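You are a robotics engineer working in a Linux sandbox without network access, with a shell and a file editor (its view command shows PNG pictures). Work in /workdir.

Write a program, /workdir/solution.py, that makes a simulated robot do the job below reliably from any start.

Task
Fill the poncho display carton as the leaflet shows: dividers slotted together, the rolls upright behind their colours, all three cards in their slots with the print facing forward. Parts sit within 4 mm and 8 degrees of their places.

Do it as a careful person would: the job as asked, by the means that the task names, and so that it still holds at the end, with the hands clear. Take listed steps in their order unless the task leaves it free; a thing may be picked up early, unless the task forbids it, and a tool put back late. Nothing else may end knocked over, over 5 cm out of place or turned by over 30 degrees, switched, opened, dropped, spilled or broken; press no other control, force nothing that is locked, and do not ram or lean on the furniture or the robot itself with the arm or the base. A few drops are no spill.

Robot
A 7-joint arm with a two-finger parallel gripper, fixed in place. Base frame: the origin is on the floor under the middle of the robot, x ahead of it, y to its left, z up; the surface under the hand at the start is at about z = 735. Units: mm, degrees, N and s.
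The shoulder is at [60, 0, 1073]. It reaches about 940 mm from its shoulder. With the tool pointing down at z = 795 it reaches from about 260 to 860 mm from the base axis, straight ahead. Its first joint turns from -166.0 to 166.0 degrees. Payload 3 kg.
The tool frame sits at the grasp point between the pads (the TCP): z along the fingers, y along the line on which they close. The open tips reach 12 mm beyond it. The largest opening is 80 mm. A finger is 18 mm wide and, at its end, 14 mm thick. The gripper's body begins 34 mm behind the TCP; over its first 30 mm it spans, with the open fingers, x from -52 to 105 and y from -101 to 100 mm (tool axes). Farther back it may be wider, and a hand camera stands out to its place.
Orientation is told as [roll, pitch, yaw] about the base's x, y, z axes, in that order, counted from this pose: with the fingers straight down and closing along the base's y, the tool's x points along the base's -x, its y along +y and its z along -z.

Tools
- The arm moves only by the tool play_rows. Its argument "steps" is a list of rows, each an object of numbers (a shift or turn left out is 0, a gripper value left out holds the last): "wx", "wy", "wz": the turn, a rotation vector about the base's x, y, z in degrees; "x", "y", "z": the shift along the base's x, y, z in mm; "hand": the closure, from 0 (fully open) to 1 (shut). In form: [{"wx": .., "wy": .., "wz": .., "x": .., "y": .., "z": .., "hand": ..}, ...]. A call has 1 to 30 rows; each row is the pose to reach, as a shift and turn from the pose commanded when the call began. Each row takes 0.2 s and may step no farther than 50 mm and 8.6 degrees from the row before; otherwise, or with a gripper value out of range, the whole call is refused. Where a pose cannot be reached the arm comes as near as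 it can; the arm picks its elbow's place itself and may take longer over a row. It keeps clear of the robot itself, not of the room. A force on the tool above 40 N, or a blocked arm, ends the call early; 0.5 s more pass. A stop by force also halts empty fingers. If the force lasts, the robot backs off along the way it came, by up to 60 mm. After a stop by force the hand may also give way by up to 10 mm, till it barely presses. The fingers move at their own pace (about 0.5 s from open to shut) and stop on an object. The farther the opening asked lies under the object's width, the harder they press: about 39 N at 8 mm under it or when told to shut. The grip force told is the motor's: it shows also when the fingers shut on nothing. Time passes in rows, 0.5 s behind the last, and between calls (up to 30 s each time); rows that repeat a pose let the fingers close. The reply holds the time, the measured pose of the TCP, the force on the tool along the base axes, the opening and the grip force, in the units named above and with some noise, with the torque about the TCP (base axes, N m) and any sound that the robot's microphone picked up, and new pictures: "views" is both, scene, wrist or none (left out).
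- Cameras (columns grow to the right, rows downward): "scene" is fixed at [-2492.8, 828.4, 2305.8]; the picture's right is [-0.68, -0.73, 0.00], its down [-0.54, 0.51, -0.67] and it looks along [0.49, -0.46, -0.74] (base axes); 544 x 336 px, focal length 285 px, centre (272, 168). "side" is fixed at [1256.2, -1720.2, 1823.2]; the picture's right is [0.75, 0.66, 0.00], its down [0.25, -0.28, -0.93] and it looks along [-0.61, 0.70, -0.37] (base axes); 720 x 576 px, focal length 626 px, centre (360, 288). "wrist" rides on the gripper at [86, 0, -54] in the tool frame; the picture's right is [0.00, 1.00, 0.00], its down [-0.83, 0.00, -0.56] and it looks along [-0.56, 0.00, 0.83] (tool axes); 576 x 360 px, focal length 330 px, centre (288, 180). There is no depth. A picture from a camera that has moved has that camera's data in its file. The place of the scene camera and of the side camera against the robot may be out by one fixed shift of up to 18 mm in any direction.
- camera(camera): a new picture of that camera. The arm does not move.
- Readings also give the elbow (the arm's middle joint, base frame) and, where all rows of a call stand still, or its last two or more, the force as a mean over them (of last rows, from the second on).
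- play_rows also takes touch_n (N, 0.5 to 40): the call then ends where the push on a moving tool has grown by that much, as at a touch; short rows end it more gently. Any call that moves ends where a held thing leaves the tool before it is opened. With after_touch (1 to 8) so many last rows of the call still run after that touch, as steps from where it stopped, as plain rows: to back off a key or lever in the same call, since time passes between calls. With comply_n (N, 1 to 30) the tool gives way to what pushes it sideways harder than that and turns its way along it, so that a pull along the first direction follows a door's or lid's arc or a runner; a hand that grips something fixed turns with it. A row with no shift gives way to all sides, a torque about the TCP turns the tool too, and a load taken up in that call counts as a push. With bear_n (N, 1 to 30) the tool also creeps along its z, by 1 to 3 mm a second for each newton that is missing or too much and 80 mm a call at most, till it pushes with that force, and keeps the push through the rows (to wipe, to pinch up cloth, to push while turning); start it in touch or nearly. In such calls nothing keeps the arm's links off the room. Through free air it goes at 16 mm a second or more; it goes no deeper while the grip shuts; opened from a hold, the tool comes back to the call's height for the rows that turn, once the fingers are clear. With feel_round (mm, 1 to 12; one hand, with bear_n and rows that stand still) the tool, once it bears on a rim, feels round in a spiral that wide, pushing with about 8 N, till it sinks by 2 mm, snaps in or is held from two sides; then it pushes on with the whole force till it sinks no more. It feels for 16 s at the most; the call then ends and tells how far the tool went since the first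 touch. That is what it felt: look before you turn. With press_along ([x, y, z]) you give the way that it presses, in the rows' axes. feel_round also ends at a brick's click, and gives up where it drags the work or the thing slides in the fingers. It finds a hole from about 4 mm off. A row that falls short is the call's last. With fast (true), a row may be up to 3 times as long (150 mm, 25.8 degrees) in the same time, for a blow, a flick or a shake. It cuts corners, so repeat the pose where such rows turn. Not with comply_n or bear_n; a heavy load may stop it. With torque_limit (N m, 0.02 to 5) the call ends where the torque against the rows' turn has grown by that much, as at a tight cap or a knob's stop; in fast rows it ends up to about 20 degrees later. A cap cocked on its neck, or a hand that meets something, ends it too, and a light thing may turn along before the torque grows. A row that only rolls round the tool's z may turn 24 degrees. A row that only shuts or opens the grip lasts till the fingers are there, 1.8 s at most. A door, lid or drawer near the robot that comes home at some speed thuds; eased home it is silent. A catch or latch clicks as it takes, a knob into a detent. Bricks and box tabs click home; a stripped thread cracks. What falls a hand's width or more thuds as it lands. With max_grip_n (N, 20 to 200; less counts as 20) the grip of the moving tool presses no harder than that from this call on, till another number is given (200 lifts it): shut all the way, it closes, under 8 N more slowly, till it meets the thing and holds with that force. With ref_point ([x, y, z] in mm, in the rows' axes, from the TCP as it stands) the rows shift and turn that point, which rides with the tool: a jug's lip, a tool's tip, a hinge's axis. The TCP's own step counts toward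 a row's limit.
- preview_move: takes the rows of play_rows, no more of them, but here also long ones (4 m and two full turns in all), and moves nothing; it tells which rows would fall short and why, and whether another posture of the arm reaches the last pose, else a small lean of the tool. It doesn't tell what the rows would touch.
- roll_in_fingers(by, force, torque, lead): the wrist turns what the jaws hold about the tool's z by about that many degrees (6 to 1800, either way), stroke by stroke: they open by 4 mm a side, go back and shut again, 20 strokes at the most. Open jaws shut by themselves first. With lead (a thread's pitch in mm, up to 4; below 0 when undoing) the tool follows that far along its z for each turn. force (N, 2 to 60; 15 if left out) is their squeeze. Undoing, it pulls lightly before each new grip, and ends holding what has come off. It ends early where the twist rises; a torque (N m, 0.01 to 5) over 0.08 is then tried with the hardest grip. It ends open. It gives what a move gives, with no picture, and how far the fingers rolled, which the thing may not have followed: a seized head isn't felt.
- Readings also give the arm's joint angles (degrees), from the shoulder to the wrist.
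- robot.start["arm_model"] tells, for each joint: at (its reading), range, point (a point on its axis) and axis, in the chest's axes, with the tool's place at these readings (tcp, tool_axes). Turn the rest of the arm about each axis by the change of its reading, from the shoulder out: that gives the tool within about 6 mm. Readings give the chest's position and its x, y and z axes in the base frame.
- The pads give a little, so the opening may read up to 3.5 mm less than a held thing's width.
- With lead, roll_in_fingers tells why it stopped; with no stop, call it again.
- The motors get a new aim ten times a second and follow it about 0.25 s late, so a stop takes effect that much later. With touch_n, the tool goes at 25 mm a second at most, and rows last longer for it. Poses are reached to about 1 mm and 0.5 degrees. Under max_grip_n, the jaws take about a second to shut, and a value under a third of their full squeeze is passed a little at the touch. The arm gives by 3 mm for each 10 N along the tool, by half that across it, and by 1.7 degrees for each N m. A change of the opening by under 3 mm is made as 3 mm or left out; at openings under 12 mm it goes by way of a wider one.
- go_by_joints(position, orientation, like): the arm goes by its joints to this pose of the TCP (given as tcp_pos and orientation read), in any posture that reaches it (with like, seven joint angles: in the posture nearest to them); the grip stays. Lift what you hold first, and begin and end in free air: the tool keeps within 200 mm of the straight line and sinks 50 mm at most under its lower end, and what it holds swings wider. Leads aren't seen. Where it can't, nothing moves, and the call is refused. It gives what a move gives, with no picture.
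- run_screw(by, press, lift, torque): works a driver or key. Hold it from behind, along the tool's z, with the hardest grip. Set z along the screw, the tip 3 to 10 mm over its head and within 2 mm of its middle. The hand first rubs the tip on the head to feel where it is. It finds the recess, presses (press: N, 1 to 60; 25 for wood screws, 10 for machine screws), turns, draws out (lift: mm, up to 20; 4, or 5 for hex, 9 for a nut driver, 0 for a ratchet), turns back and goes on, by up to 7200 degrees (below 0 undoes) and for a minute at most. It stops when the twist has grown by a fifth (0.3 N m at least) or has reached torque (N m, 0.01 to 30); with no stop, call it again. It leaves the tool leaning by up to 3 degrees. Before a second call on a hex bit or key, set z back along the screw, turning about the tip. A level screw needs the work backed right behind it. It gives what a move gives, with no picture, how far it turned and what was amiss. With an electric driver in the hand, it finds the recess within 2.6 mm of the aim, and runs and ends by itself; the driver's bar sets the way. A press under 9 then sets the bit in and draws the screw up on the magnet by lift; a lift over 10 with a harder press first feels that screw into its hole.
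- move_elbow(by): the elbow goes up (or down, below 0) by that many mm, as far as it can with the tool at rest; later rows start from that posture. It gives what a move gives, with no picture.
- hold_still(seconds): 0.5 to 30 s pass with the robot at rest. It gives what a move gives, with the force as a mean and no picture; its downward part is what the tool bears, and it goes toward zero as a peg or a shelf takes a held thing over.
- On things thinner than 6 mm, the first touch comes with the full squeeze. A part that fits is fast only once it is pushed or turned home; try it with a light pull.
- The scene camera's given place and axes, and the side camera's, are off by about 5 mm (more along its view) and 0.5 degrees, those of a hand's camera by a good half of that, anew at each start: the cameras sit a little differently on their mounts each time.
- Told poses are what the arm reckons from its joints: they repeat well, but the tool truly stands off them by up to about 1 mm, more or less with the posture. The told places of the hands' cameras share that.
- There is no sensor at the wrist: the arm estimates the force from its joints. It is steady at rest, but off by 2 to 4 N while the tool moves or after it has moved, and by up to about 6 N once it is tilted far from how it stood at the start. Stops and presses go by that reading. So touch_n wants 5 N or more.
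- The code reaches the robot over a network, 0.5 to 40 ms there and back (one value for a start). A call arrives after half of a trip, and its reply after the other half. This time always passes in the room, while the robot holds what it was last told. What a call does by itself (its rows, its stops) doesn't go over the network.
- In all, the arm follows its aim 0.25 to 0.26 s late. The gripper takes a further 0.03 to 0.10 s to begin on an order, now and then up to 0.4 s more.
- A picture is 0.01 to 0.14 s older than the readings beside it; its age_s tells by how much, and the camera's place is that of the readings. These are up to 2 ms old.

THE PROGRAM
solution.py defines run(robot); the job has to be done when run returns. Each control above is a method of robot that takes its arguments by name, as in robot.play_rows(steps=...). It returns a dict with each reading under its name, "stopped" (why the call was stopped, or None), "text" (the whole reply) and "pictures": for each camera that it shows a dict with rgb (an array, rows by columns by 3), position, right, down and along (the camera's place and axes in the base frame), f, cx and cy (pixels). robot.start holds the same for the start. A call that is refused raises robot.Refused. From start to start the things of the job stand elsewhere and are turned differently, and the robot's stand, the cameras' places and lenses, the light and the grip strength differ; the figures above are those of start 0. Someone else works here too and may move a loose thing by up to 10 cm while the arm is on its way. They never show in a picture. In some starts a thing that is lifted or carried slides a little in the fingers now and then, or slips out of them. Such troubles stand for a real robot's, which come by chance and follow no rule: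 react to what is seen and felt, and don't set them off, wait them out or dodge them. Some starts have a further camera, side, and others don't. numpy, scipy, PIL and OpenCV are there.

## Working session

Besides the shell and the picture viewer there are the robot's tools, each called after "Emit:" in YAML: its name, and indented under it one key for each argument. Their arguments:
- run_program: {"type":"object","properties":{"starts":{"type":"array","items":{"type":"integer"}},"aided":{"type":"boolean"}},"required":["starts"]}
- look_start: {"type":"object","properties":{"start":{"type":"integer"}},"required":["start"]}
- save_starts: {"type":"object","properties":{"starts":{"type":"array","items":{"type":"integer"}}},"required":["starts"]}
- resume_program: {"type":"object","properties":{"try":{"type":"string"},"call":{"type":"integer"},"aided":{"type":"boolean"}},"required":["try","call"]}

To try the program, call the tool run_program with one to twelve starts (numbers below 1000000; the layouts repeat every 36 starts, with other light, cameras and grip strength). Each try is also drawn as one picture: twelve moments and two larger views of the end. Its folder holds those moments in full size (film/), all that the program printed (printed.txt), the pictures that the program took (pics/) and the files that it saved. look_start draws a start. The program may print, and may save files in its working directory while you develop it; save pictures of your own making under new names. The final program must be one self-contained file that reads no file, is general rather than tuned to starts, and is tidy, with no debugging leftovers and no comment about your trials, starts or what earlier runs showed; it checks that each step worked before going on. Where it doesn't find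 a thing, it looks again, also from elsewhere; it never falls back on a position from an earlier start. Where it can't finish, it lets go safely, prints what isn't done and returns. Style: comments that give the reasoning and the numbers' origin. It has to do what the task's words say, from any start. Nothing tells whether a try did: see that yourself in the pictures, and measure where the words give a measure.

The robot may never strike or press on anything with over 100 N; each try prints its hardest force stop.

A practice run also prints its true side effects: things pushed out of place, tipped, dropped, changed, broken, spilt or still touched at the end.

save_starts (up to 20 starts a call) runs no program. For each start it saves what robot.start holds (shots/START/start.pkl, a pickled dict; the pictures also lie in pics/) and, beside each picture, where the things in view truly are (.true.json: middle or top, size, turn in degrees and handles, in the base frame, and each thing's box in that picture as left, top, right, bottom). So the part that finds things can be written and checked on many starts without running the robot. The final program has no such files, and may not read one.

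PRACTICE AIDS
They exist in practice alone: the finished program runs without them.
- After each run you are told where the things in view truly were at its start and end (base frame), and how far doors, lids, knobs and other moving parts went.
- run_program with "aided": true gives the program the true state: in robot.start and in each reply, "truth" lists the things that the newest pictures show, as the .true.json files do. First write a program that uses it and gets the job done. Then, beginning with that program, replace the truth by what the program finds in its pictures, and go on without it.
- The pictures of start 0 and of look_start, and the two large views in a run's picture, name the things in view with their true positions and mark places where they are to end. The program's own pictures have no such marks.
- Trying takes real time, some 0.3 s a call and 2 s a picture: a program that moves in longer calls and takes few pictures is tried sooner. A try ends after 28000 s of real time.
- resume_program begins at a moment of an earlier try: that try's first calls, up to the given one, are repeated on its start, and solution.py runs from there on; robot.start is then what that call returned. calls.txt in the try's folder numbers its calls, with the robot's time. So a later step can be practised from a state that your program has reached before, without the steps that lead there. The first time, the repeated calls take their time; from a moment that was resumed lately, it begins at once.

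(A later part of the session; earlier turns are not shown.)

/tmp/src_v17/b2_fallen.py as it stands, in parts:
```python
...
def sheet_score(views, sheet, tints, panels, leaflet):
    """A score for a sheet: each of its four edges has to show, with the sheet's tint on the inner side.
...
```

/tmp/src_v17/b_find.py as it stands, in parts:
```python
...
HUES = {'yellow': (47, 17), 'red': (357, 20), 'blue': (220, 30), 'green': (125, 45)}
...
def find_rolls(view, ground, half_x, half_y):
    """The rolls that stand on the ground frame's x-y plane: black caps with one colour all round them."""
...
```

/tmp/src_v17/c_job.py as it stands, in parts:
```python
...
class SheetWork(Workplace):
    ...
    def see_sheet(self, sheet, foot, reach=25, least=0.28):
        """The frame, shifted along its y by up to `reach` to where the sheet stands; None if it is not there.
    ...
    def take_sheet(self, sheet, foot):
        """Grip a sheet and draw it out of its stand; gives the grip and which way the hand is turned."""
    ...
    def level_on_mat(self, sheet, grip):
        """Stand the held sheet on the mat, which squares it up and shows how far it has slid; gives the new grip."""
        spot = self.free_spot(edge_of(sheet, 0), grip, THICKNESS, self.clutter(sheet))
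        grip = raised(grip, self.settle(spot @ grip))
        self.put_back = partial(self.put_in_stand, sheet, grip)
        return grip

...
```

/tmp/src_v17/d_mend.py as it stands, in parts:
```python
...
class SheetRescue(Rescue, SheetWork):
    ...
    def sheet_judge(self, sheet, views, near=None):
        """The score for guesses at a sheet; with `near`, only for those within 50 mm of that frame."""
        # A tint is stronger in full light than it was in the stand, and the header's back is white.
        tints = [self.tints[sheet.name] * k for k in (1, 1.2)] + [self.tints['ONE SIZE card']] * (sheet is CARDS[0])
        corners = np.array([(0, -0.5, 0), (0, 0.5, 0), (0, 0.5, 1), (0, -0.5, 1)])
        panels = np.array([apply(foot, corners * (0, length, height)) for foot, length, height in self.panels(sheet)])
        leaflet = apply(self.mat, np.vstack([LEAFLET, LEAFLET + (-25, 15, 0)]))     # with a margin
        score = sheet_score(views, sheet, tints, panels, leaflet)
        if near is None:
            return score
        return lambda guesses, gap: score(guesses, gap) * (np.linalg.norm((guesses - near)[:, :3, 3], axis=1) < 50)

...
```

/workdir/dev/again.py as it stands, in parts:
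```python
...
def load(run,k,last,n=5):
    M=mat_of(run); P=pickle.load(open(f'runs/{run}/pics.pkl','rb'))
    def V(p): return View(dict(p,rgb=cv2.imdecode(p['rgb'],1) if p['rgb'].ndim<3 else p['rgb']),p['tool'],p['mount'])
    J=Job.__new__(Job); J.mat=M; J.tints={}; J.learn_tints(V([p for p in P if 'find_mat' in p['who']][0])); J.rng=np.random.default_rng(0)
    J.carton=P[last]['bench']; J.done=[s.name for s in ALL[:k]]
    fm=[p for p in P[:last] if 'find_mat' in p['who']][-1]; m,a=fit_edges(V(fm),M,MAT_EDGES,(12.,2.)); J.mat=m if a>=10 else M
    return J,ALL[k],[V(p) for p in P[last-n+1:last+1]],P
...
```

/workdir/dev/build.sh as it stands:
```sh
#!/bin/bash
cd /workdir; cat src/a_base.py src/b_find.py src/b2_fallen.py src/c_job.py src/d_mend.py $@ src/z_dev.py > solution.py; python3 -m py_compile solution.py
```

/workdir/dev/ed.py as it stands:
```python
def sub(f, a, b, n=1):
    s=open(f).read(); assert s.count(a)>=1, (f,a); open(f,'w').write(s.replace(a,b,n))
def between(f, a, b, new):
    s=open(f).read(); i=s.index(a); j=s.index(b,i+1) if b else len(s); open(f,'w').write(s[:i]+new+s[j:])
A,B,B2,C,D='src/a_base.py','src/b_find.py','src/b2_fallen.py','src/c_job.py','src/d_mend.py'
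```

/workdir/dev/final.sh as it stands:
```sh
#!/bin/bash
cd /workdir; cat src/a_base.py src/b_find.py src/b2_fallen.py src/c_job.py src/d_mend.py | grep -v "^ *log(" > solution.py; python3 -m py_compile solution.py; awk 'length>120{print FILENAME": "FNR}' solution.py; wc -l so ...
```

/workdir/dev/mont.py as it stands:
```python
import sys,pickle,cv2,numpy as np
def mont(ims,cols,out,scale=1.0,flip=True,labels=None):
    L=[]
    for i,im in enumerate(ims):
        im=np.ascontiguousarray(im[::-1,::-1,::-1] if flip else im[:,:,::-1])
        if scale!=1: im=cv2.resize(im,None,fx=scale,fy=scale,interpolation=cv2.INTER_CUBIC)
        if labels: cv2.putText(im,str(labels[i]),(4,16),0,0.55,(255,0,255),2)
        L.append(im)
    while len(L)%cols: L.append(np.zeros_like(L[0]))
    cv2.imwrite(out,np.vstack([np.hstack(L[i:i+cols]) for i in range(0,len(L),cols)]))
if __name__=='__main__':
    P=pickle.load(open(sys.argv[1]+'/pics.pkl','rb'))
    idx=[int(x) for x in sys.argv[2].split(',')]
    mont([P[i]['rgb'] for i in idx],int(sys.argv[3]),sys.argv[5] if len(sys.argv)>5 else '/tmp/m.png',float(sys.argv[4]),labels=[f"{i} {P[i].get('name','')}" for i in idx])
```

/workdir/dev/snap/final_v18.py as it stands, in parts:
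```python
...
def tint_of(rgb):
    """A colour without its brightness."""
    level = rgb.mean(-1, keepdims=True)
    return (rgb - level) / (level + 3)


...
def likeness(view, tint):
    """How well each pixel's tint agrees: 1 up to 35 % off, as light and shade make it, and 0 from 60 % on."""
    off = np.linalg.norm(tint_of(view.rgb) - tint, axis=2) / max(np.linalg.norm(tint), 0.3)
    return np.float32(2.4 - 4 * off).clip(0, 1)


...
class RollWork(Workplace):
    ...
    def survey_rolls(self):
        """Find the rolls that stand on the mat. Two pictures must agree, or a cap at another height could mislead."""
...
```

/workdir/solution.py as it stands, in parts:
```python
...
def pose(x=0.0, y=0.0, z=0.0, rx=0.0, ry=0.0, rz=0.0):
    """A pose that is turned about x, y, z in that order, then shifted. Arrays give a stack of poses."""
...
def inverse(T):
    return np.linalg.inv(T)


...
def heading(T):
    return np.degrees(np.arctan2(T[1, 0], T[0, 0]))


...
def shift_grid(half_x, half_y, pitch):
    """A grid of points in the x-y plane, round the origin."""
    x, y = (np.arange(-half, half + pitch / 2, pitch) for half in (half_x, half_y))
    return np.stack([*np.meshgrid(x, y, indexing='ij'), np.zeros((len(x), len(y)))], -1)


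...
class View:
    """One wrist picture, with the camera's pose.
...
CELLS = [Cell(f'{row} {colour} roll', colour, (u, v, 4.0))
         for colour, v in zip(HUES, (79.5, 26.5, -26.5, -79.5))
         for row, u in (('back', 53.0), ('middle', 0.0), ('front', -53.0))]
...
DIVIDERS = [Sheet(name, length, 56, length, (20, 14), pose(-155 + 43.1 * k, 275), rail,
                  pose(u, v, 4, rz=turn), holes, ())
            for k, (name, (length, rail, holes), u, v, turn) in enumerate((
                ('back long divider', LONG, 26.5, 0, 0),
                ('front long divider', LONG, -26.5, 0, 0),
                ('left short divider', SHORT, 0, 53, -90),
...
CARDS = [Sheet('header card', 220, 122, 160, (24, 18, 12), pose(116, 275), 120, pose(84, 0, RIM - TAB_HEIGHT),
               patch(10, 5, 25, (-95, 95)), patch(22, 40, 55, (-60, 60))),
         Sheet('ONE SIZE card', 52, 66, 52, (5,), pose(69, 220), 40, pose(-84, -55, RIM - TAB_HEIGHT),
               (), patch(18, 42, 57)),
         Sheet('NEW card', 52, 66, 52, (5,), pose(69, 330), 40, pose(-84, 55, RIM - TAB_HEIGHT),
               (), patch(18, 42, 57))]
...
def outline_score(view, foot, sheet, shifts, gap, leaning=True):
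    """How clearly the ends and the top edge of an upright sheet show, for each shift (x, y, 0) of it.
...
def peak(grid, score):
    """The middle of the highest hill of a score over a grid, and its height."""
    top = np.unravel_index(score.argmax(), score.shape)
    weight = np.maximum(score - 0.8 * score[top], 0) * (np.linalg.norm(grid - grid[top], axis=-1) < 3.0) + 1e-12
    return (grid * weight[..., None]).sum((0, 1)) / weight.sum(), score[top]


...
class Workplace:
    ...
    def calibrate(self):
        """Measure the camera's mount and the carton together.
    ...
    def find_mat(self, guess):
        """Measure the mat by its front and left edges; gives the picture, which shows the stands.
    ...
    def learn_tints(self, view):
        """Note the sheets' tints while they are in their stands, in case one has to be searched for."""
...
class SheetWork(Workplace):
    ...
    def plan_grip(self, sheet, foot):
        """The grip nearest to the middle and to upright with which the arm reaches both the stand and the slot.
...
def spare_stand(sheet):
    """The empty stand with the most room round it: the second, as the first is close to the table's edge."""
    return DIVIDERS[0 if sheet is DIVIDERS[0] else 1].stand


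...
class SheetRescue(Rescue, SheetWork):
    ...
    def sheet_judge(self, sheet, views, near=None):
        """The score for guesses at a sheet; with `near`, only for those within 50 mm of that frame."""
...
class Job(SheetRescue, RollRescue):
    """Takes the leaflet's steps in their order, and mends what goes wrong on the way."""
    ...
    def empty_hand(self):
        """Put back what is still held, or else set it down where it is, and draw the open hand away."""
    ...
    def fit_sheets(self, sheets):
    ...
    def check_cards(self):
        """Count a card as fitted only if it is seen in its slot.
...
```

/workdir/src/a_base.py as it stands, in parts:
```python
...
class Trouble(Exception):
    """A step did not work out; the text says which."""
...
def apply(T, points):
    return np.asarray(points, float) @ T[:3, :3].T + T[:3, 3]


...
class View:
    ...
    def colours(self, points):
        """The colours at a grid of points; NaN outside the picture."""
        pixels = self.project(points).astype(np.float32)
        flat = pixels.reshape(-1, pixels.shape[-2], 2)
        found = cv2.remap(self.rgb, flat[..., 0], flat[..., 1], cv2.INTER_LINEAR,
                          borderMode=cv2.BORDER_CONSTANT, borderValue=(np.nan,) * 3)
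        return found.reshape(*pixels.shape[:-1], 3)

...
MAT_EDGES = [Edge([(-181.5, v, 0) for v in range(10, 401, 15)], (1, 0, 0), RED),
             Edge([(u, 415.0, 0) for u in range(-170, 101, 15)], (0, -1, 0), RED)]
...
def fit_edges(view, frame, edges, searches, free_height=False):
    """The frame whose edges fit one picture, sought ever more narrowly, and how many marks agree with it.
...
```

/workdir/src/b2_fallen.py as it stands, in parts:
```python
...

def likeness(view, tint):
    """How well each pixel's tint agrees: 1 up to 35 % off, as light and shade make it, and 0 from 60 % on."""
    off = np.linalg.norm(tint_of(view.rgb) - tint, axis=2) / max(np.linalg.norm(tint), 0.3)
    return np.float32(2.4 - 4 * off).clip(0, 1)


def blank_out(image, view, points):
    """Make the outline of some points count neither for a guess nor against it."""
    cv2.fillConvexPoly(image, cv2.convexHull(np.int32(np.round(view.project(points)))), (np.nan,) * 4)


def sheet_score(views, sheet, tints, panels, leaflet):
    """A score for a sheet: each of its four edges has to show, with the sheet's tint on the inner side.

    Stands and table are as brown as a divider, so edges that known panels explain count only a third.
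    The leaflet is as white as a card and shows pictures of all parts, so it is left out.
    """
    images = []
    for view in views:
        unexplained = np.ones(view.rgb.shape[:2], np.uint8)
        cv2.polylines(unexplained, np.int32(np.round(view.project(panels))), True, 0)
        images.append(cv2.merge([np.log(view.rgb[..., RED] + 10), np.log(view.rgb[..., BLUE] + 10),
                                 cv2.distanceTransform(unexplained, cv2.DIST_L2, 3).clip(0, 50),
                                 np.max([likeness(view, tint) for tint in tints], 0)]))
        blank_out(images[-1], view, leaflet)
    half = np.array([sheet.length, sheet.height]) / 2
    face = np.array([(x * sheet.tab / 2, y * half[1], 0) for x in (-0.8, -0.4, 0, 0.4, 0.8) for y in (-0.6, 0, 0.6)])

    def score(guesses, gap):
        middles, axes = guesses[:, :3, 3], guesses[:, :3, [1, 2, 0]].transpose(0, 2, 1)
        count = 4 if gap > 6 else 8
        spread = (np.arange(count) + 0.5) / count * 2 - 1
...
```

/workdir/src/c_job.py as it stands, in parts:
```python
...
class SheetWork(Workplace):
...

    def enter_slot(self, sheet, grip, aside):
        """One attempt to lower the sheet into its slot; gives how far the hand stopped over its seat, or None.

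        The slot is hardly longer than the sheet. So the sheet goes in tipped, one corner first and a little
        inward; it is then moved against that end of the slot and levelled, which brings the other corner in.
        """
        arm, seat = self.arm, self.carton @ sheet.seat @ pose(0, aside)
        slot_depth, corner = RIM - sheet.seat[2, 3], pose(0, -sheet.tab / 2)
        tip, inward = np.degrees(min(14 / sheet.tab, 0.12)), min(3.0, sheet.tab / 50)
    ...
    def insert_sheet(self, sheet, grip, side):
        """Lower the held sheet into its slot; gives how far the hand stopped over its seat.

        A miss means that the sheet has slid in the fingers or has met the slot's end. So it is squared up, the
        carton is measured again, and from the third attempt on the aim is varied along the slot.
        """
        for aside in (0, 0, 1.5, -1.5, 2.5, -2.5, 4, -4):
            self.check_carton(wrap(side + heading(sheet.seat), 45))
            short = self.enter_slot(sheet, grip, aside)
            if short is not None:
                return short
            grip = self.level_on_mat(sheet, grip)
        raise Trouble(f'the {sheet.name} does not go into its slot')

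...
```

```bash
cd /workdir && cat dev/lib.py | head -70; echo -----; cat src/z_dev.py | head -120; ls dev; cat runs/048_start235/pics/734_wrist.json | head -c 600
```

```text
import sys,pickle,json,time,glob; sys.path.insert(0,'src'); sys.path.insert(0,'dev')
import numpy as np,cv2
from mont import mont
np.set_printoptions(precision=2,suppress=True,linewidth=170)
def load(run): return pickle.load(open(f'runs/{run}/pics.pkl','rb'))
def load(run):
    P=pickle.load(open(f'runs/{run}/pics.pkl','rb'))
    for p in P:
        if p['rgb'].ndim<3: p['rgb']=cv2.imdecode(p['rgb'],1)
    return P
def mat_of(run):
    import re
    for l in open(f'runs/{run}/log.txt'):
        if l.startswith('## MAT'): return np.array(eval(l[7:])).reshape(4,4)
-----


# ======== development wrapper ========
import pickle, sys, traceback
np.set_printoptions(precision=2, suppress=True, linewidth=200)
_LOG, _PICS, _N = [], [], [0]
def _fmt(a): return f'{a:.2f}' if isinstance(a, (float, np.floating)) else str(a)
def log(*a): _LOG.append('## ' + ' '.join(map(_fmt, a)))
class _Spy:
    def __init__(s, robot): s._r = robot; s.start = robot.start; s.Refused = robot.Refused
    def __getattr__(s, name):
        f = getattr(s._r, name)
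        def call(**kw):
            r = f(**kw); _N[0] += 1
            who = '/'.join(fr.name for fr in traceback.extract_stack()[:-1] if fr.name not in ('run', 'do', '<module>', 'move') and fr.filename == __file__)[-60:]
            job = _JOB[0]; p = np.array(r.get('tcp_pos', [0, 0, 0]))
            if job is not None and job.carton is not None: p = apply(inverse(job.carton), p)
            k = {a: b for a, b in kw.items() if a not in ('steps', 'position', 'orientation', 'like', 'views')}
            line = f"{_N[0]} t={r.get('time_s')} {who} {k or ''} p={p} F={r.get('contact_force')} w={r.get('gripper_width')} g={r.get('grip_force')} q3={r.get('joint angles', [0]*7)[2]}"
            if r.get('stopped'): line += ' STOP: ' + (r['stopped'][:17] + ' touch' if 'as much as was asked' in r['stopped'] else r['stopped'][:200])
            for l in r.get('text', '').split('\n'):
                if 'sound' in l.lower() or 'heard' in l.lower(): line += ' | ' + l
            if r.get('pictures', {}).get('wrist') is not None:
                q = r['pictures']['wrist']; line += f' PIC {len(_PICS)}'
                _PICS.append(dict(q, rgb=np.asarray(q['rgb'], np.uint8), name=who.replace('/look', '').split('/')[-1], who=who, call=_N[0], tool=pose(*r['tcp_pos'], *r['orientation']) @ DOWN,
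                                  width=r['gripper_width'], mount=job.arm.mount, bench=job.carton, truth=r.get('truth')))
            _LOG.append(line)
            return r
        return call
_JOB = [None]
_init = Job.__init__
def _init2(self, robot): _init(self, robot); _JOB[0] = self
Job.__init__ = _init2
_run = run
def run(robot):
    try: _run(_Spy(robot))
    except Exception: log(traceback.format_exc()); print(traceback.format_exc()[-120:])
    finally:
        open('log.txt', 'w').write('\n'.join(_LOG) + '\n')
        for p in _PICS: p['rgb'] = cv2.imencode('.png', p['rgb'])[1]
        pickle.dump(_PICS, open('pics.pkl', 'wb'))
again.py
base.py
bench.py
build.sh
cal.py
cal0.py
calx.py
crop.py
ed.py
edge.py
fall.py
fall2.py
fall3.py
fallr.py
feas.py
final.sh
hdr.py
hue.py
inhand.py
instand.py
kin.py
last.py
layouts.py
lib.py
m.py
meas.py
miss.py
mkcases.py
mont.py
moved.py
names.py
ortho.py
plan.py
pm.py
rec.py
resc.py
rollp.py
sheets.py
slips.py
slips2.py
snap
sum.py
tr.py
ways.py
x_a.py
x_b.py
x_c.py
x_drop.py
x_exp2.py
x_exp3.py
x_exp4.py
x_reach.py
x_rec.py
x_ref.py
x_res.py
x_st.py
{"position": [188.9, 789.8, 1080.5], "right": [0.5726, 0.8198, -0.0027], "down": [0.6784, -0.4721, 0.5629], "along": [0.4601, -0.3242, -0.8265], "f": 329.6, "cx": 288.0, "cy": 180.0, "age_s": 0.028}
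```

```bash
cd /workdir && cat > dev/off.py <<'EOF'
# offline helpers for runs of the final build
import sys,json,glob,importlib.util,numpy as np,cv2
np.set_printoptions(precision=2,suppress=True,linewidth=170)
def module(path='solution.py'):
    spec=importlib.util.spec_from_file_location('S',path); S=importlib.util.module_from_spec(spec); S.log=lambda *a:print('  ##',*a); spec.loader.exec_module(S); return S
def numbers(run): return sorted(int(f.split('/')[-1].split('_')[0]) for f in glob.glob(f'runs/{run}/pics/*_wrist.png'))
def view(S,run,n,mount):
    p=json.load(open(f'runs/{run}/pics/{n:03d}_wrist.json')); p['rgb']=cv2.imread(f'runs/{run}/pics/{n:03d}_wrist.png')[...,::-1]
    tool=S.pose(*(np.array(p['position'])-S.CAMERA_IN_TOOL)); return S.View(p,tool,mount)
def job_of(S,run):
    class R: start=dict(tcp_pos=[500,0,1000],orientation=[0,0,0],gripper_width=80)
    job=S.Job(R); it=iter(numbers(run)[1:])
    job.arm.look=lambda: view(S,run,next(it),job.arm.mount); job.go=lambda t:None; job.arm.swing=lambda t:True; job.arm.set_jaws=lambda *a:None
    job.calibrate(); job.learn_tints(job.find_mat(job.carton)); return job
EOF
cat > /tmp/t.py <<'EOF'
import sys; sys.path.insert(0,'dev')
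from off import *
S=module('dev/snap/final_v18.py'); run='048_start235'; job=job_of(S,run)
print(job.carton[:3,3], S.heading(job.carton), job.mat[:3,3])
job.done=[p.name for p in S.DIVIDERS+S.CELLS+S.CARDS[:2]]
card=S.CARDS[2]; print('tint',job.tints[card.name])
g,f,side=job.plan_grip(card,job.mat@card.stand); print('grip',g[:3,3],np.degrees(np.arccos(-g[2,2])),side)
V=lambda *ns:[view(S,run,n,job.arm.mount) for n in ns]
def show(tag,guess,c):
    m=S.inverse(job.mat)@guess; print(tag,m[:3,3],m[:3,0],m[:3,1],round(float(c),2))
search=lambda views,way,earlier=None: job.search(job.sheet_judge(card,views),way,size=(52,66),gaps=(10,7,5,4,3,2.2,1.6,1.2),earlier=earlier)
way=(card.stand[:2,3],(-40,0))
v1=V(734,736,738,740,742); v2=V(745,747,749,751,753)
g1,c=search(v1,way); show('first',g1,c)
g2,c=search(v1+v2,way,g1); show('second',g2,c)
for dv in (-40,-45,-50,-55):
    true=job.mat@S.spare_stand(card)@S.pose(0,dv,33)
    print(dv,[job.sheet_judge(card,v)(true[None],gap)[0].round(2) for v in (v1,v1+v2) for gap in (10,4,1.2)])
EOF
python3 /tmp/t.py
```

```text
[469.91 539.62 745.95] 44.92772639269348 [470.19 540.23 745.95]
tint [ 0.74 -0.08 -0.63]
grip [  0. -12.  61.] 36.00000000000001 -90
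first [-24.53  71.83  75.92] [-0.57 -0.75 -0.33] [-0.74  0.29  0.61] 0.54
second [ 6.51 73.29 83.09] [0.07 0.62 0.78] [-0.99 -0.02  0.11] 0.56
-40 [np.float64(0.29), np.float64(0.32), np.float64(0.34), np.float64(0.31), np.float64(0.33), np.float64(0.33)]
-45 [np.float64(0.32), np.float64(0.41), np.float64(0.39), np.float64(0.36), np.float64(0.42), np.float64(0.38)]
-50 [np.float64(0.34), np.float64(0.5), np.float64(0.52), np.float64(0.37), np.float64(0.5), np.float64(0.52)]
-55 [np.float64(0.38), np.float64(0.47), np.float64(0.38), np.float64(0.4), np.float64(0.49), np.float64(0.4)]
```

```bash
cd /workdir && head -40 dev/bench.py; echo ----; head -30 dev/mkcases.py; echo ----; cat dev/x_drop.py | head -60; ls -la /tmp/*.pkl dev/*.pkl 2>/dev/null
```

```text
import sys,time,os; sys.path.insert(0,'dev')
os.environ['OMP_NUM_THREADS']=os.environ['OPENBLAS_NUM_THREADS']='1'
from lib import *
cv2.setNumThreads(1)
exec(''.join(open('src/'+f).read() for f in ('a_base.py','b_find.py','b2_fallen.py','c_job.py','d_mend.py')))
def log(*a): pass
ALL=DIVIDERS+CARDS
def setup(f):
    c=pickle.load(open(f,'rb')); J=Job.__new__(Job); J.mat,J.carton,J.tints=c['mat'],c['carton'],c['tints']; J.rng=np.random.default_rng(0)
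    J.done=[s.name for s in ALL[:c['k']]]; sheet=ALL[c['k']]
    views=[View(dict(p,rgb=cv2.imdecode(p['rgb'],1) if p['rgb'].ndim<3 else p['rgb']),p['tool'],p['mount']) for p in c['pics']]
    panels = np.array([apply(foot, np.array([(0, -1, 0), (0, 1, 0), (0, 1, 2), (0, -1, 2)]) * (0, length, height) / 2) for foot, length, height in J.panels(sheet)])
    tints = [np.median([J.tints[s.name] for s in DIVIDERS],0)*k for k in (1,1.2)] + [J.tints['ONE SIZE card']] * ('card' in sheet.name)
    return c,J,sheet,views,tints,panels
def one(f):
    c,J,sheet,views,tints,panels=setup(f); t=time.time()
    score=sheet_score(views,sheet,tints,panels,apply(J.mat,LEAFLET)); way=(sheet.stand[:2,3],(-40,0)); gaps=(10,7,5,4,3,2.2,1.6,1.2); size=sheet.length,sheet.height
    g,s=J.search(score,way,size,gaps); e=np.linalg.norm(g[:3,3]-c['truth']); out=f"{f[6:-4]} k{c['k']} {apply(inverse(J.mat),c['truth']).round()} found {s:.2f} err {e:.0f}"
    if e>6:
        g0=J.mat@scatter(J.rng,np.tile(J.on_plan(pose(*c['truth'])),(20000,1)),*size); g0[:,:3,3]=c['truth']
        g2,s2=climb(J.rng,lambda G,gap:score(G,gap)*(np.linalg.norm(G[:,:3,3]-c['truth'],axis=1)<6),g0,gaps); out+=f' TRUE {s2:.2f} at {apply(inverse(J.mat),g[:3,3]).round()}'
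    if e<40 and FALSE:
        g2,s2=J.search(lambda G,gap:score(G,gap)*(np.linalg.norm(G[:,:3,3]-c['truth'],axis=1)>100),way,size,gaps); out+=f' false {s2:.2f} {apply(inverse(J.mat),g2[:3,3]).round()}'
    return out+f' {time.time()-t:.0f}s'
FALSE=int(os.environ.get('FALSE',1))
if __name__=='__main__':
    from multiprocessing import get_context
    fs=[f for f in sorted(glob.glob('cases/*.pkl')) if len(sys.argv)<2 or any(a in f for a in sys.argv[1:])]
    with get_context('fork').Pool(2) as p:
        for r in p.imap(one,fs): print(r,flush=True)
----
import sys,re,os; sys.path.insert(0,'dev')
from lib import *
exec(''.join(open('src/'+f).read() for f in ('a_base.py','b_find.py','b2_fallen.py','c_job.py','d_mend.py')))
def log(*a): pass
ALL=DIVIDERS+CARDS
for run in sys.argv[1:]:
    M=mat_of(run)
    if M is None: continue
    P=pickle.load(open(f'runs/{run}/pics.pkl','rb'))
    def dec(p): p=dict(p); p['rgb']=cv2.imdecode(p['rgb'],1) if p['rgb'].ndim<3 else p['rgb']; return p
    fm=[p for p in P if 'find_mat' in p['who']]
    if not fm or 'restand' in fm[0]['who']: continue
    J=Job.__new__(Job); J.mat=M; J.tints={}; q=dec(fm[0]); J.learn_tints(View(q,q['tool'],q['mount']))
    k=None; fresh=False; idx=[]
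    for l in open(f'runs/{run}/log.txt'):
        if l.startswith('## sheet'): k=[s.name for s in ALL].index(l.split()[2].replace('_',' '))
        elif l.startswith('## TROUBLE') and 'not in its stand' in l or 'slipped' in l: fresh=True; idx=[]
        elif 'views_round' in l and 'PIC' in l: idx.append(int(l.split()[-1]))
        elif l.startswith('## FOUND') and fresh and idx:
            fresh=False; sheet=ALL[k]; B=P[idx[-1]]['bench']
            places=[apply(M@s.stand,(0,0,s.height/2)) for s in ALL[k+1:]]+[apply(B@s.seat,(0,0,s.height/2)) for s in ALL[:k]]
            odd=[o for i in idx for o in P[i]['truth'] if sorted(o['size'])[2]==max(sheet.length,sheet.height) and min(np.linalg.norm(o['centre']-p) for p in places)>8]
            if not odd: print(run,k,'no truth'); continue
            c=np.array(odd[0]['centre'])
            pickle.dump(dict(run=run,k=k,mat=M,carton=B,tints=J.tints,pics=[{a:b for a,b in P[i].items() if a!='truth'} for i in idx],truth=c,tilt=odd[0]['tilt']),open(f'cases/{run}_{idx[0]}.pkl','wb'))
            print(run,idx[0],k,apply(inverse(M),c).round(),odd[0]['tilt'])
----


def drop(self, t, target_yaw):
    """Emulate a slip t seconds after the lift, on the real path."""
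    arm = self.arm
    start = arm.aim
    high = self.at_travel_height(start)
    goal = looking_at(apply(self.carton, (0, 0, RIM)), heading(self.carton) + target_yaw, 300)
    if t < 2.3:
        a, b, f = start, raised(start, np.interp(t, (0.7, 1.3, 1.8), (-26, -24, 0))), 1.0
    elif t < 3.7:
        a, b, f = start, high, min(1.0, (t - 2.3) / 1.0)
    else:
        self.move(high); a, b, f = high, goal, (t - 3.7) / 1.8
    shift, turn = difference(a, b)
    n = int(max(np.linalg.norm(shift) / 40, np.linalg.norm(turn) / 7)) + 1
    rows = []
    for i in range(1, int(f * n) + 3):
        T = between(a, b, min(1, i / n))
        rows.append(dict(zip(('x', 'y', 'z', 'wx', 'wy', 'wz'), np.concatenate(difference(arm.aim, T)).tolist())))
        if i > f * n + 1: rows[-1]['hand'] = 1 - (arm.held_width + 10) / 80
    arm.held_width = None
    arm.note(arm.robot.play_rows(steps=rows)); arm.aim = T
    log('DROP', t, apply(inverse(self.mat), between(a, b, f)[:3, 3]))
    return between(a, b, f)[:3, 3]
-rw-r--r-- 1 agent agent 5000431 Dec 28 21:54 /tmp/cal_023_start128.pkl
-rw-r--r-- 1 agent agent 5000431 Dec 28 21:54 /tmp/cal_023_start132.pkl
-rw-r--r-- 1 agent agent 5000431 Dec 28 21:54 /tmp/cal_023_start133.pkl
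-rw-r--r-- 1 agent agent 5000431 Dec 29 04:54 /tmp/cal_028_start128.pkl
-rw-r--r-- 1 agent agent 5000431 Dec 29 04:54 /tmp/cal_028_start133.pkl
-rw-r--r-- 1 agent agent 5000431 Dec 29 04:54 /tmp/cal_028_start134.pkl
-rw-r--r-- 1 agent agent 5000431 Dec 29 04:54 /tmp/cal_028_start135.pkl
```

```bash
cd /workdir && cat > /tmp/t.py <<'EOF'
import sys; sys.path.insert(0,'dev')
from off import *
from mont import mont
S=module('dev/snap/final_v18.py'); run='048_start235'; job=job_of(S,run); job.survey_rolls()
card=S.CARDS[2]; t=job.tints[card.name]; print({k:v for k,v in job.tints.items() if 'div' not in k})
ims=[]
for n in (734,747,753):
    v=view(S,run,n,job.arm.mount)
    like=np.max([S.likeness(v,t*k) for k in (1,1.2)],0)
    ti=S.tint_of(v.rgb); own=np.min([np.linalg.norm(ti-t*k,axis=2) for k in (1,1.2)],0)
    riv=np.min([np.linalg.norm(ti-job.tints[c],axis=2) for c in S.HUES],0)
    for a in (like,like*(own<riv)): ims.append(np.uint8(np.dstack([a*255]*3)))
mont([ims[i] for i in (0,2,4,1,3,5)],3,'/tmp/m.png',0.7)
EOF
python3 /tmp/t.py
```

```text
{'header card': array([-0.41,  0.26,  0.14], dtype=float32), 'ONE SIZE card': array([ 0.06,  0.01, -0.07], dtype=float32), 'NEW card': array([ 0.74, -0.08, -0.63], dtype=float32), 'yellow': array([ 0.5 ,  0.17, -0.68], dtype=float32), 'red': array([ 0.93, -0.41, -0.52], dtype=float32), 'blue': array([-0.46, -0.08,  0.53], dtype=float32), 'green': array([-0.28,  0.5 , -0.22], dtype=float32)}
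```

View /tmp/m.png

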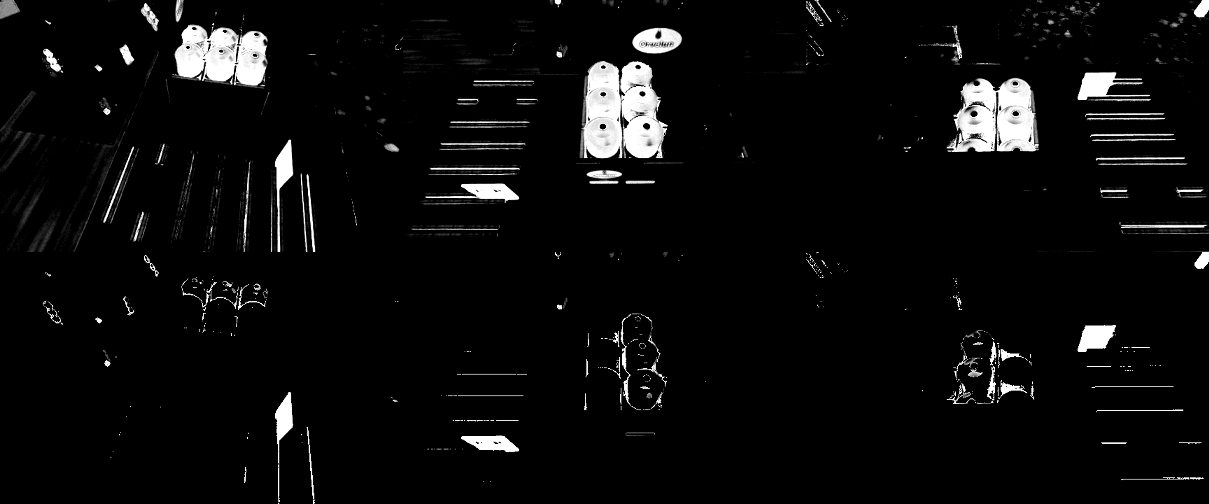

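```bash
cd /workdir && grep -n "log('FOUND\|log('MAT" src/*.py dev/x_*.py | cut -c1-220; cat > /tmp/t.py <<'EOF'
import sys,re,os; sys.path.insert(0,'dev')
from lib import *
exec(''.join(open('src/'+f).read() for f in ('a_base.py','b_find.py','b2_fallen.py','c_job.py','d_mend.py')))
def log(*a): pass
card=CARDS[2]
for f in sorted(glob.glob('runs/03[1-9]*/log.txt')+glob.glob('runs/04*/log.txt')):
    run=f.split('/')[1]; L=open(f).read().split('\n')
    if not any('NEW card' in l and 'TROUBLE' in l for l in L) or not os.path.exists(f'runs/{run}/pics.pkl'): continue
    P=pickle.load(open(f'runs/{run}/pics.pkl','rb'))
    def V(p): p=dict(p); p['rgb']=cv2.imdecode(p['rgb'],1) if p['rgb'].ndim<3 else p['rgb']; return View(p,p['tool'],p['mount'])
    fm=[p for p in P if 'find_mat' in p['who']][0]; v=V(fm)
    M,_=fit_edges(v,fm['bench'],MAT_EDGES,(12.,2.))
    J=Job.__new__(Job); J.mat=M; J.tints={}; J.learn_tints(v)
    sv=[p for p in P if 'survey' in p['who']]
    if not sv: print(run,'no survey'); continue
    T={r.colour:r.tint for r in find_rolls(V(sv[0]),M@pose(-20,-130),260,380)}; t=J.tints[card.name]
    name=None; idx=[]; out=[]
    for l in L:
        if l.startswith('## sheet'): name=l.split()[2]
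        elif 'views_round' in l and 'PIC' in l: idx.append(int(l.split()[-1]))
        elif l.startswith('## FOUND') and name=='NEW_card' and idx:
            a=[np.array(x.split(),float) for x in re.findall(r'\[([^\]]*)\]',l)]; y,n=a[1],a[2]
            pts=apply(M,a[0]+np.array([[s*y*20+k*np.cross(n,y)*26 for s in np.linspace(-1,1,9)] for k in np.linspace(-1,1,9)]))
            b=c=0
            for i in idx[-5:]:
                ti=tint_of(V(P[i]).colours(pts)).reshape(-1,3); ti=ti[np.isfinite(ti).all(1)]
                riv=np.min([np.linalg.norm(ti-x,axis=1) for x in T.values()],0)
                off=[np.linalg.norm(ti-t*k,axis=1) for k in (1,1.2)]; like=[(2.4-4*o/np.linalg.norm(t*k)).clip(0,1) for o,k in zip(off,(1,1.2))]
                b+=np.max(like,0).sum(); c+=np.max([x*(o<riv) for x,o in zip(like,off)],0).sum()
            out.append(f"{c/(b+1e-9):.2f}({float(l.split()[-1]):.2f},z{a[0][2]:.0f})"); idx=[]
    print(run,t,T.get('yellow'),' '.join(out[:7]))
EOF
python3 /tmp/t.py
```

```text
src/d_mend.py:59:        log('FOUND', *(inverse(self.mat) @ guess)[:3, [3, 1, 0]].T, clarity)
dev/x_exp2.py:30:    log('MAT', list(map(float, self.mat.ravel())))
dev/x_exp3.py:29:    log('MAT', list(map(float, self.mat.ravel())))
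dev/x_exp4.py:16:    log('MAT', list(map(float, self.mat.ravel())))
dev/x_rec.py:36:    log('MAT', list(map(float, self.mat.ravel())))
dev/x_res.py:15:    log('MAT', list(map(float, self.mat.ravel())))
031_start138 [ 0.68 -0.08 -0.61] [ 0.57  0.22 -0.79] 0.96(0.85,z-1)
032_start146 [ 0.6  -0.06 -0.54] [ 0.5   0.21 -0.71] 1.00(0.72,z16) 1.00(0.75,z15) 1.00(0.77,z12) 1.00(0.76,z12) 1.00(0.71,z14) 1.00(0.73,z12) 1.00(0.58,z13)
032_start147 [ 0.7  -0.06 -0.63] [ 0.6  0.2 -0.8] 0.93(0.89,z0)
032_start148 [ 0.68 -0.11 -0.57] [ 0.54  0.13 -0.68] 1.00(0.81,z25) 1.00(0.57,z11) 1.00(0.60,z11) 1.00(0.70,z2) 1.00(0.65,z-1) 0.14(0.57,z81) 0.08(0.60,z79)
032_start149 [ 0.67 -0.08 -0.56] [ 0.51  0.21 -0.72] 0.94(0.89,z0)
032_start150 [ 0.59 -0.05 -0.53] [ 0.48  0.22 -0.7 ] 1.00(0.82,z13) 1.00(0.87,z12) 1.00(0.72,z12) 1.00(0.64,z13) 0.00(0.97,z2) 1.00(1.01,z2)
032_start151 [ 0.72 -0.07 -0.63] [ 0.55  0.21 -0.76] 1.00(0.71,z11) 1.00(0.78,z11) 1.00(0.71,z13) 1.00(0.71,z12) 1.00(0.81,z11) 1.00(0.64,z12) 1.00(0.63,z11)
032_start152 [ 0.68 -0.06 -0.6 ] [ 0.55  0.22 -0.77] 1.00(0.85,z24) 1.00(0.61,z26) 1.00(0.59,z25) 1.00(0.62,z25) 1.00(0.59,z25) 1.00(0.62,z25) 1.00(0.58,z-1)
032_start153 [ 0.78 -0.1  -0.64] [ 0.63  0.18 -0.8 ] 1.00(0.75,z11) 1.00(0.84,z12) 1.00(0.74,z10) 1.00(0.52,z33) 1.00(0.55,z33) 1.00(0.60,z36) 1.00(0.59,z36)
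034_start162 [ 0.83 -0.1  -0.72] [ 0.65  0.17 -0.83] 1.00(0.81,z12) 1.00(0.86,z11) 1.00(0.72,z11) 1.00(0.80,z12) 1.00(0.75,z11) 1.00(0.70,z12) 1.00(0.63,z11)
035_start163 [ 0.83 -0.1  -0.69] [ 0.4   0.18 -0.59] 1.00(0.86,z12) 1.00(0.73,z12) 1.00(0.79,z11) 1.00(0.80,z8) 1.00(0.78,z1) 1.00(0.85,z0) 1.00(0.76,z0)
035_start167 [ 0.7  -0.08 -0.61] [ 0.57  0.18 -0.75] 1.00(0.74,z34) 1.00(0.79,z33) 1.00(0.55,z33)
037_start155 [ 0.7  -0.07 -0.61] [ 0.57  0.2  -0.75] 1.00(0.77,z11) 1.00(0.87,z11) 1.00(0.82,z11) 1.00(0.82,z9) 1.00(0.80,z10) 1.00(0.77,z7) 1.00(0.75,z9)
```

```bash
cd /workdir && cp -r src /tmp/src_v18 && python3 - <<'EOF'
import sys; sys.path.insert(0,'dev')
from ed import *
between(B2, 'def likeness(', 'def blank_out', '''def likeness(view, tint, rivals=()):
    """How well each pixel's tint agrees: 1 up to 35 % off, as light and shade make it, and 0 from 60 % on.

    A pixel that is nearer to one of the rival tints counts 0.
    """
    offs = np.array([np.linalg.norm(tint_of(view.rgb) - each, axis=2) for each in (tint, *rivals)])
    return np.float32(2.4 - 4 * offs[0] / max(np.linalg.norm(tint), 0.3)).clip(0, 1) * (offs.argmin(0) == 0)


''')
sub(B2, 'def sheet_score(views, sheet, tints, panels, leaflet):', 'def sheet_score(views, sheet, tints, rivals, panels, leaflet):')
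sub(B2, 'np.max([likeness(view, tint) for tint in tints], 0)', 'np.max([likeness(view, tint, rivals) for tint in tints], 0)')
sub(D, '''        score = sheet_score(views, sheet, tints, panels, leaflet)
''', '''        rivals = [self.tints[colour] for colour in HUES if colour in self.tints]    # yellow and red are close to orange
        score = sheet_score(views, sheet, tints, rivals, panels, leaflet)
''')
sub(C, '''    def enter_slot(self''', '''    def take_anew(self, sheet):
        """Put the held sheet into the spare stand, where it drops square, and take it from there."""
        self.put_back()
        foot = self.see_sheet(sheet, self.mat @ spare_stand(sheet), 60)     # anywhere along the rails
        if foot is None:
            raise Trouble(f'the {sheet.name} is not in the spare stand')
        return self.take_sheet(sheet, foot)

    def enter_slot(self''')
sub(C, '''        carton is measured again, and from the third attempt on the aim is varied along the slot.
''', '''        carton is measured again, and from the third attempt on the aim is varied along the slot.
        A sheet that is taller than it is long would only turn farther when pressed on the mat, so it is taken anew.
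''')
sub(C, '''            grip = self.level_on_mat(sheet, grip)
        raise''', '''            if sheet.length > sheet.height:
                grip = self.level_on_mat(sheet, grip)
            else:
                grip, side = self.take_anew(sheet)
        raise''')
EOF
grep -n -A9 "def recover" src/d_mend.py; grep -n "Lost(" src/*.py; cat dev/x_exp4.py | head -30
```

```text
545:    def recover(self, trouble):
546-        """Make ready for another attempt, unless that is of no use; the count only guards against endless ones."""
547-        log('TROUBLE', trouble)
548-        self.mishaps += 1
549-        if isinstance(trouble, Stuck) or self.mishaps > 16:
550-            raise trouble
551-        self.empty_hand()
552-
553-    def fit_sheets(self, sheets):
554-        for sheet in sheets:
src/a_base.py:36:class Lost(Trouble):
src/a_base.py:207:            raise Lost('it slipped out of the fingers')


def views_round(self, place):
    self.arm.set_jaws(80)
    views = []
    for yaw, pitch in ((-80, 0), (0, 0), (0, 30), (90, 0), (180, 0)):
        tool = next((T for T in (self.at_travel_height(looking_at(place, heading(self.mat) + yaw + d, 380, pitch)) for d in (0, -20, 20, -40, 40)) if reachable(T)), None)
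        if tool is not None:
            self.go(tool); views.append(self.arm.look())
    return views


def do(self):
    rng = np.random.default_rng(int(self.arm.robot.start['pictures']['wrist']['rgb'].sum()))
    self.calibrate(); self.find_mat(); self.survey_rolls()
    log('MAT', list(map(float, self.mat.ravel())))
    k = rng.integers(5)
    for part in DIVIDERS[:k]:
        self.fit(part); self.done.append(part.name)
    for sheet in (DIVIDERS[k], CARDS[0], CARDS[1 + rng.integers(2)]):
        foot = self.see_sheet(sheet, self.mat @ sheet.stand, 25)
        if foot is None: continue
        grip, side = self.take_sheet(sheet, foot)
        log('DROPPING', sheet.name)
        place = drop(self, rng.uniform(0.7, 5), wrap(side + heading(sheet.seat), 45))
        self.let_go(22)
        u, v, _ = apply(inverse(self.mat), place)
        views_round(self, apply(self.mat, (np.clip(u, -80, 40), v, 20)))
Job.do = do
```

```bash
cd /workdir && python3 - <<'EOF'
import sys; sys.path.insert(0,'dev')
from ed import *
sub(D, '''            raise trouble
        self.empty_hand()
''', '''            raise trouble
        print(f'Mishap at part {len(self.done) + 1}: {trouble}.')
        self.empty_hand()
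''')
EOF
cat > dev/x_anew.py <<'EOF'


# experiment: the small cards miss their slots twice; the rolls are left out
_enter, _count = Job.enter_slot, Counter()
def enter_slot(self, sheet, grip, aside):
    _count[sheet.name] += 1
    if sheet.length < sheet.height and _count[sheet.name] <= 2:
        aside = (7, -7)[(_count[sheet.name] + len(sheet.name)) % 2]; log('FORCED', aside)
    else:
        aside = 0 if _count[sheet.name] <= 4 else aside
    return _enter(self, sheet, grip, aside)
Job.enter_slot = enter_slot
def do(self):
    self.calibrate(); self.learn_tints(self.find_mat(self.carton)); self.survey_rolls()
    self.fit_sheets(DIVIDERS); self.fit_sheets(CARDS); self.check_cards()
    self.done += [c.name for c in CELLS]
Job.do = do
EOF
cat > /tmp/t.py <<'EOF'
import sys; sys.path.insert(0,'dev')
from off import *
S=module('solution.py'); run='048_start235'; job=job_of(S,run); job.survey_rolls(); job.rolls=[]
job.done=[p.name for p in S.DIVIDERS+S.CELLS+S.CARDS[:2]]; card=S.CARDS[2]
V=lambda *ns:[view(S,run,n,job.arm.mount) for n in ns]
g,c=job.search(job.sheet_judge(card,V(734,736,738,740,742)),(card.stand[:2,3],(-40,0)),size=(52,66),gaps=(10,7,5,4,3,2.2,1.6,1.2))
m=S.inverse(job.mat)@g; print(m[:3,3],m[:3,0],m[:3,1],c)
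for n in (732,747): 
    v=view(S,run,n,job.arm.mount); grid=S.shift_grid(7.4,60,0.4); print(S.peak(grid,S.outline_score(v,job.mat@S.spare_stand(card),card,grid,1.0)))
EOF
dev/final.sh && python3 /tmp/t.py && dev/build.sh dev/x_anew.py
```

```text
1943 solution.py
[-112.94  223.93   33.7 ] [-1.    0.01 -0.04] [0.01 1.   0.03] 0.5686054446615902
(array([ -3. , -51.5,   0. ]), np.float32(0.58517677))
(array([ -5.66, -57.58,   0.  ]), np.float32(0.48959363))
```

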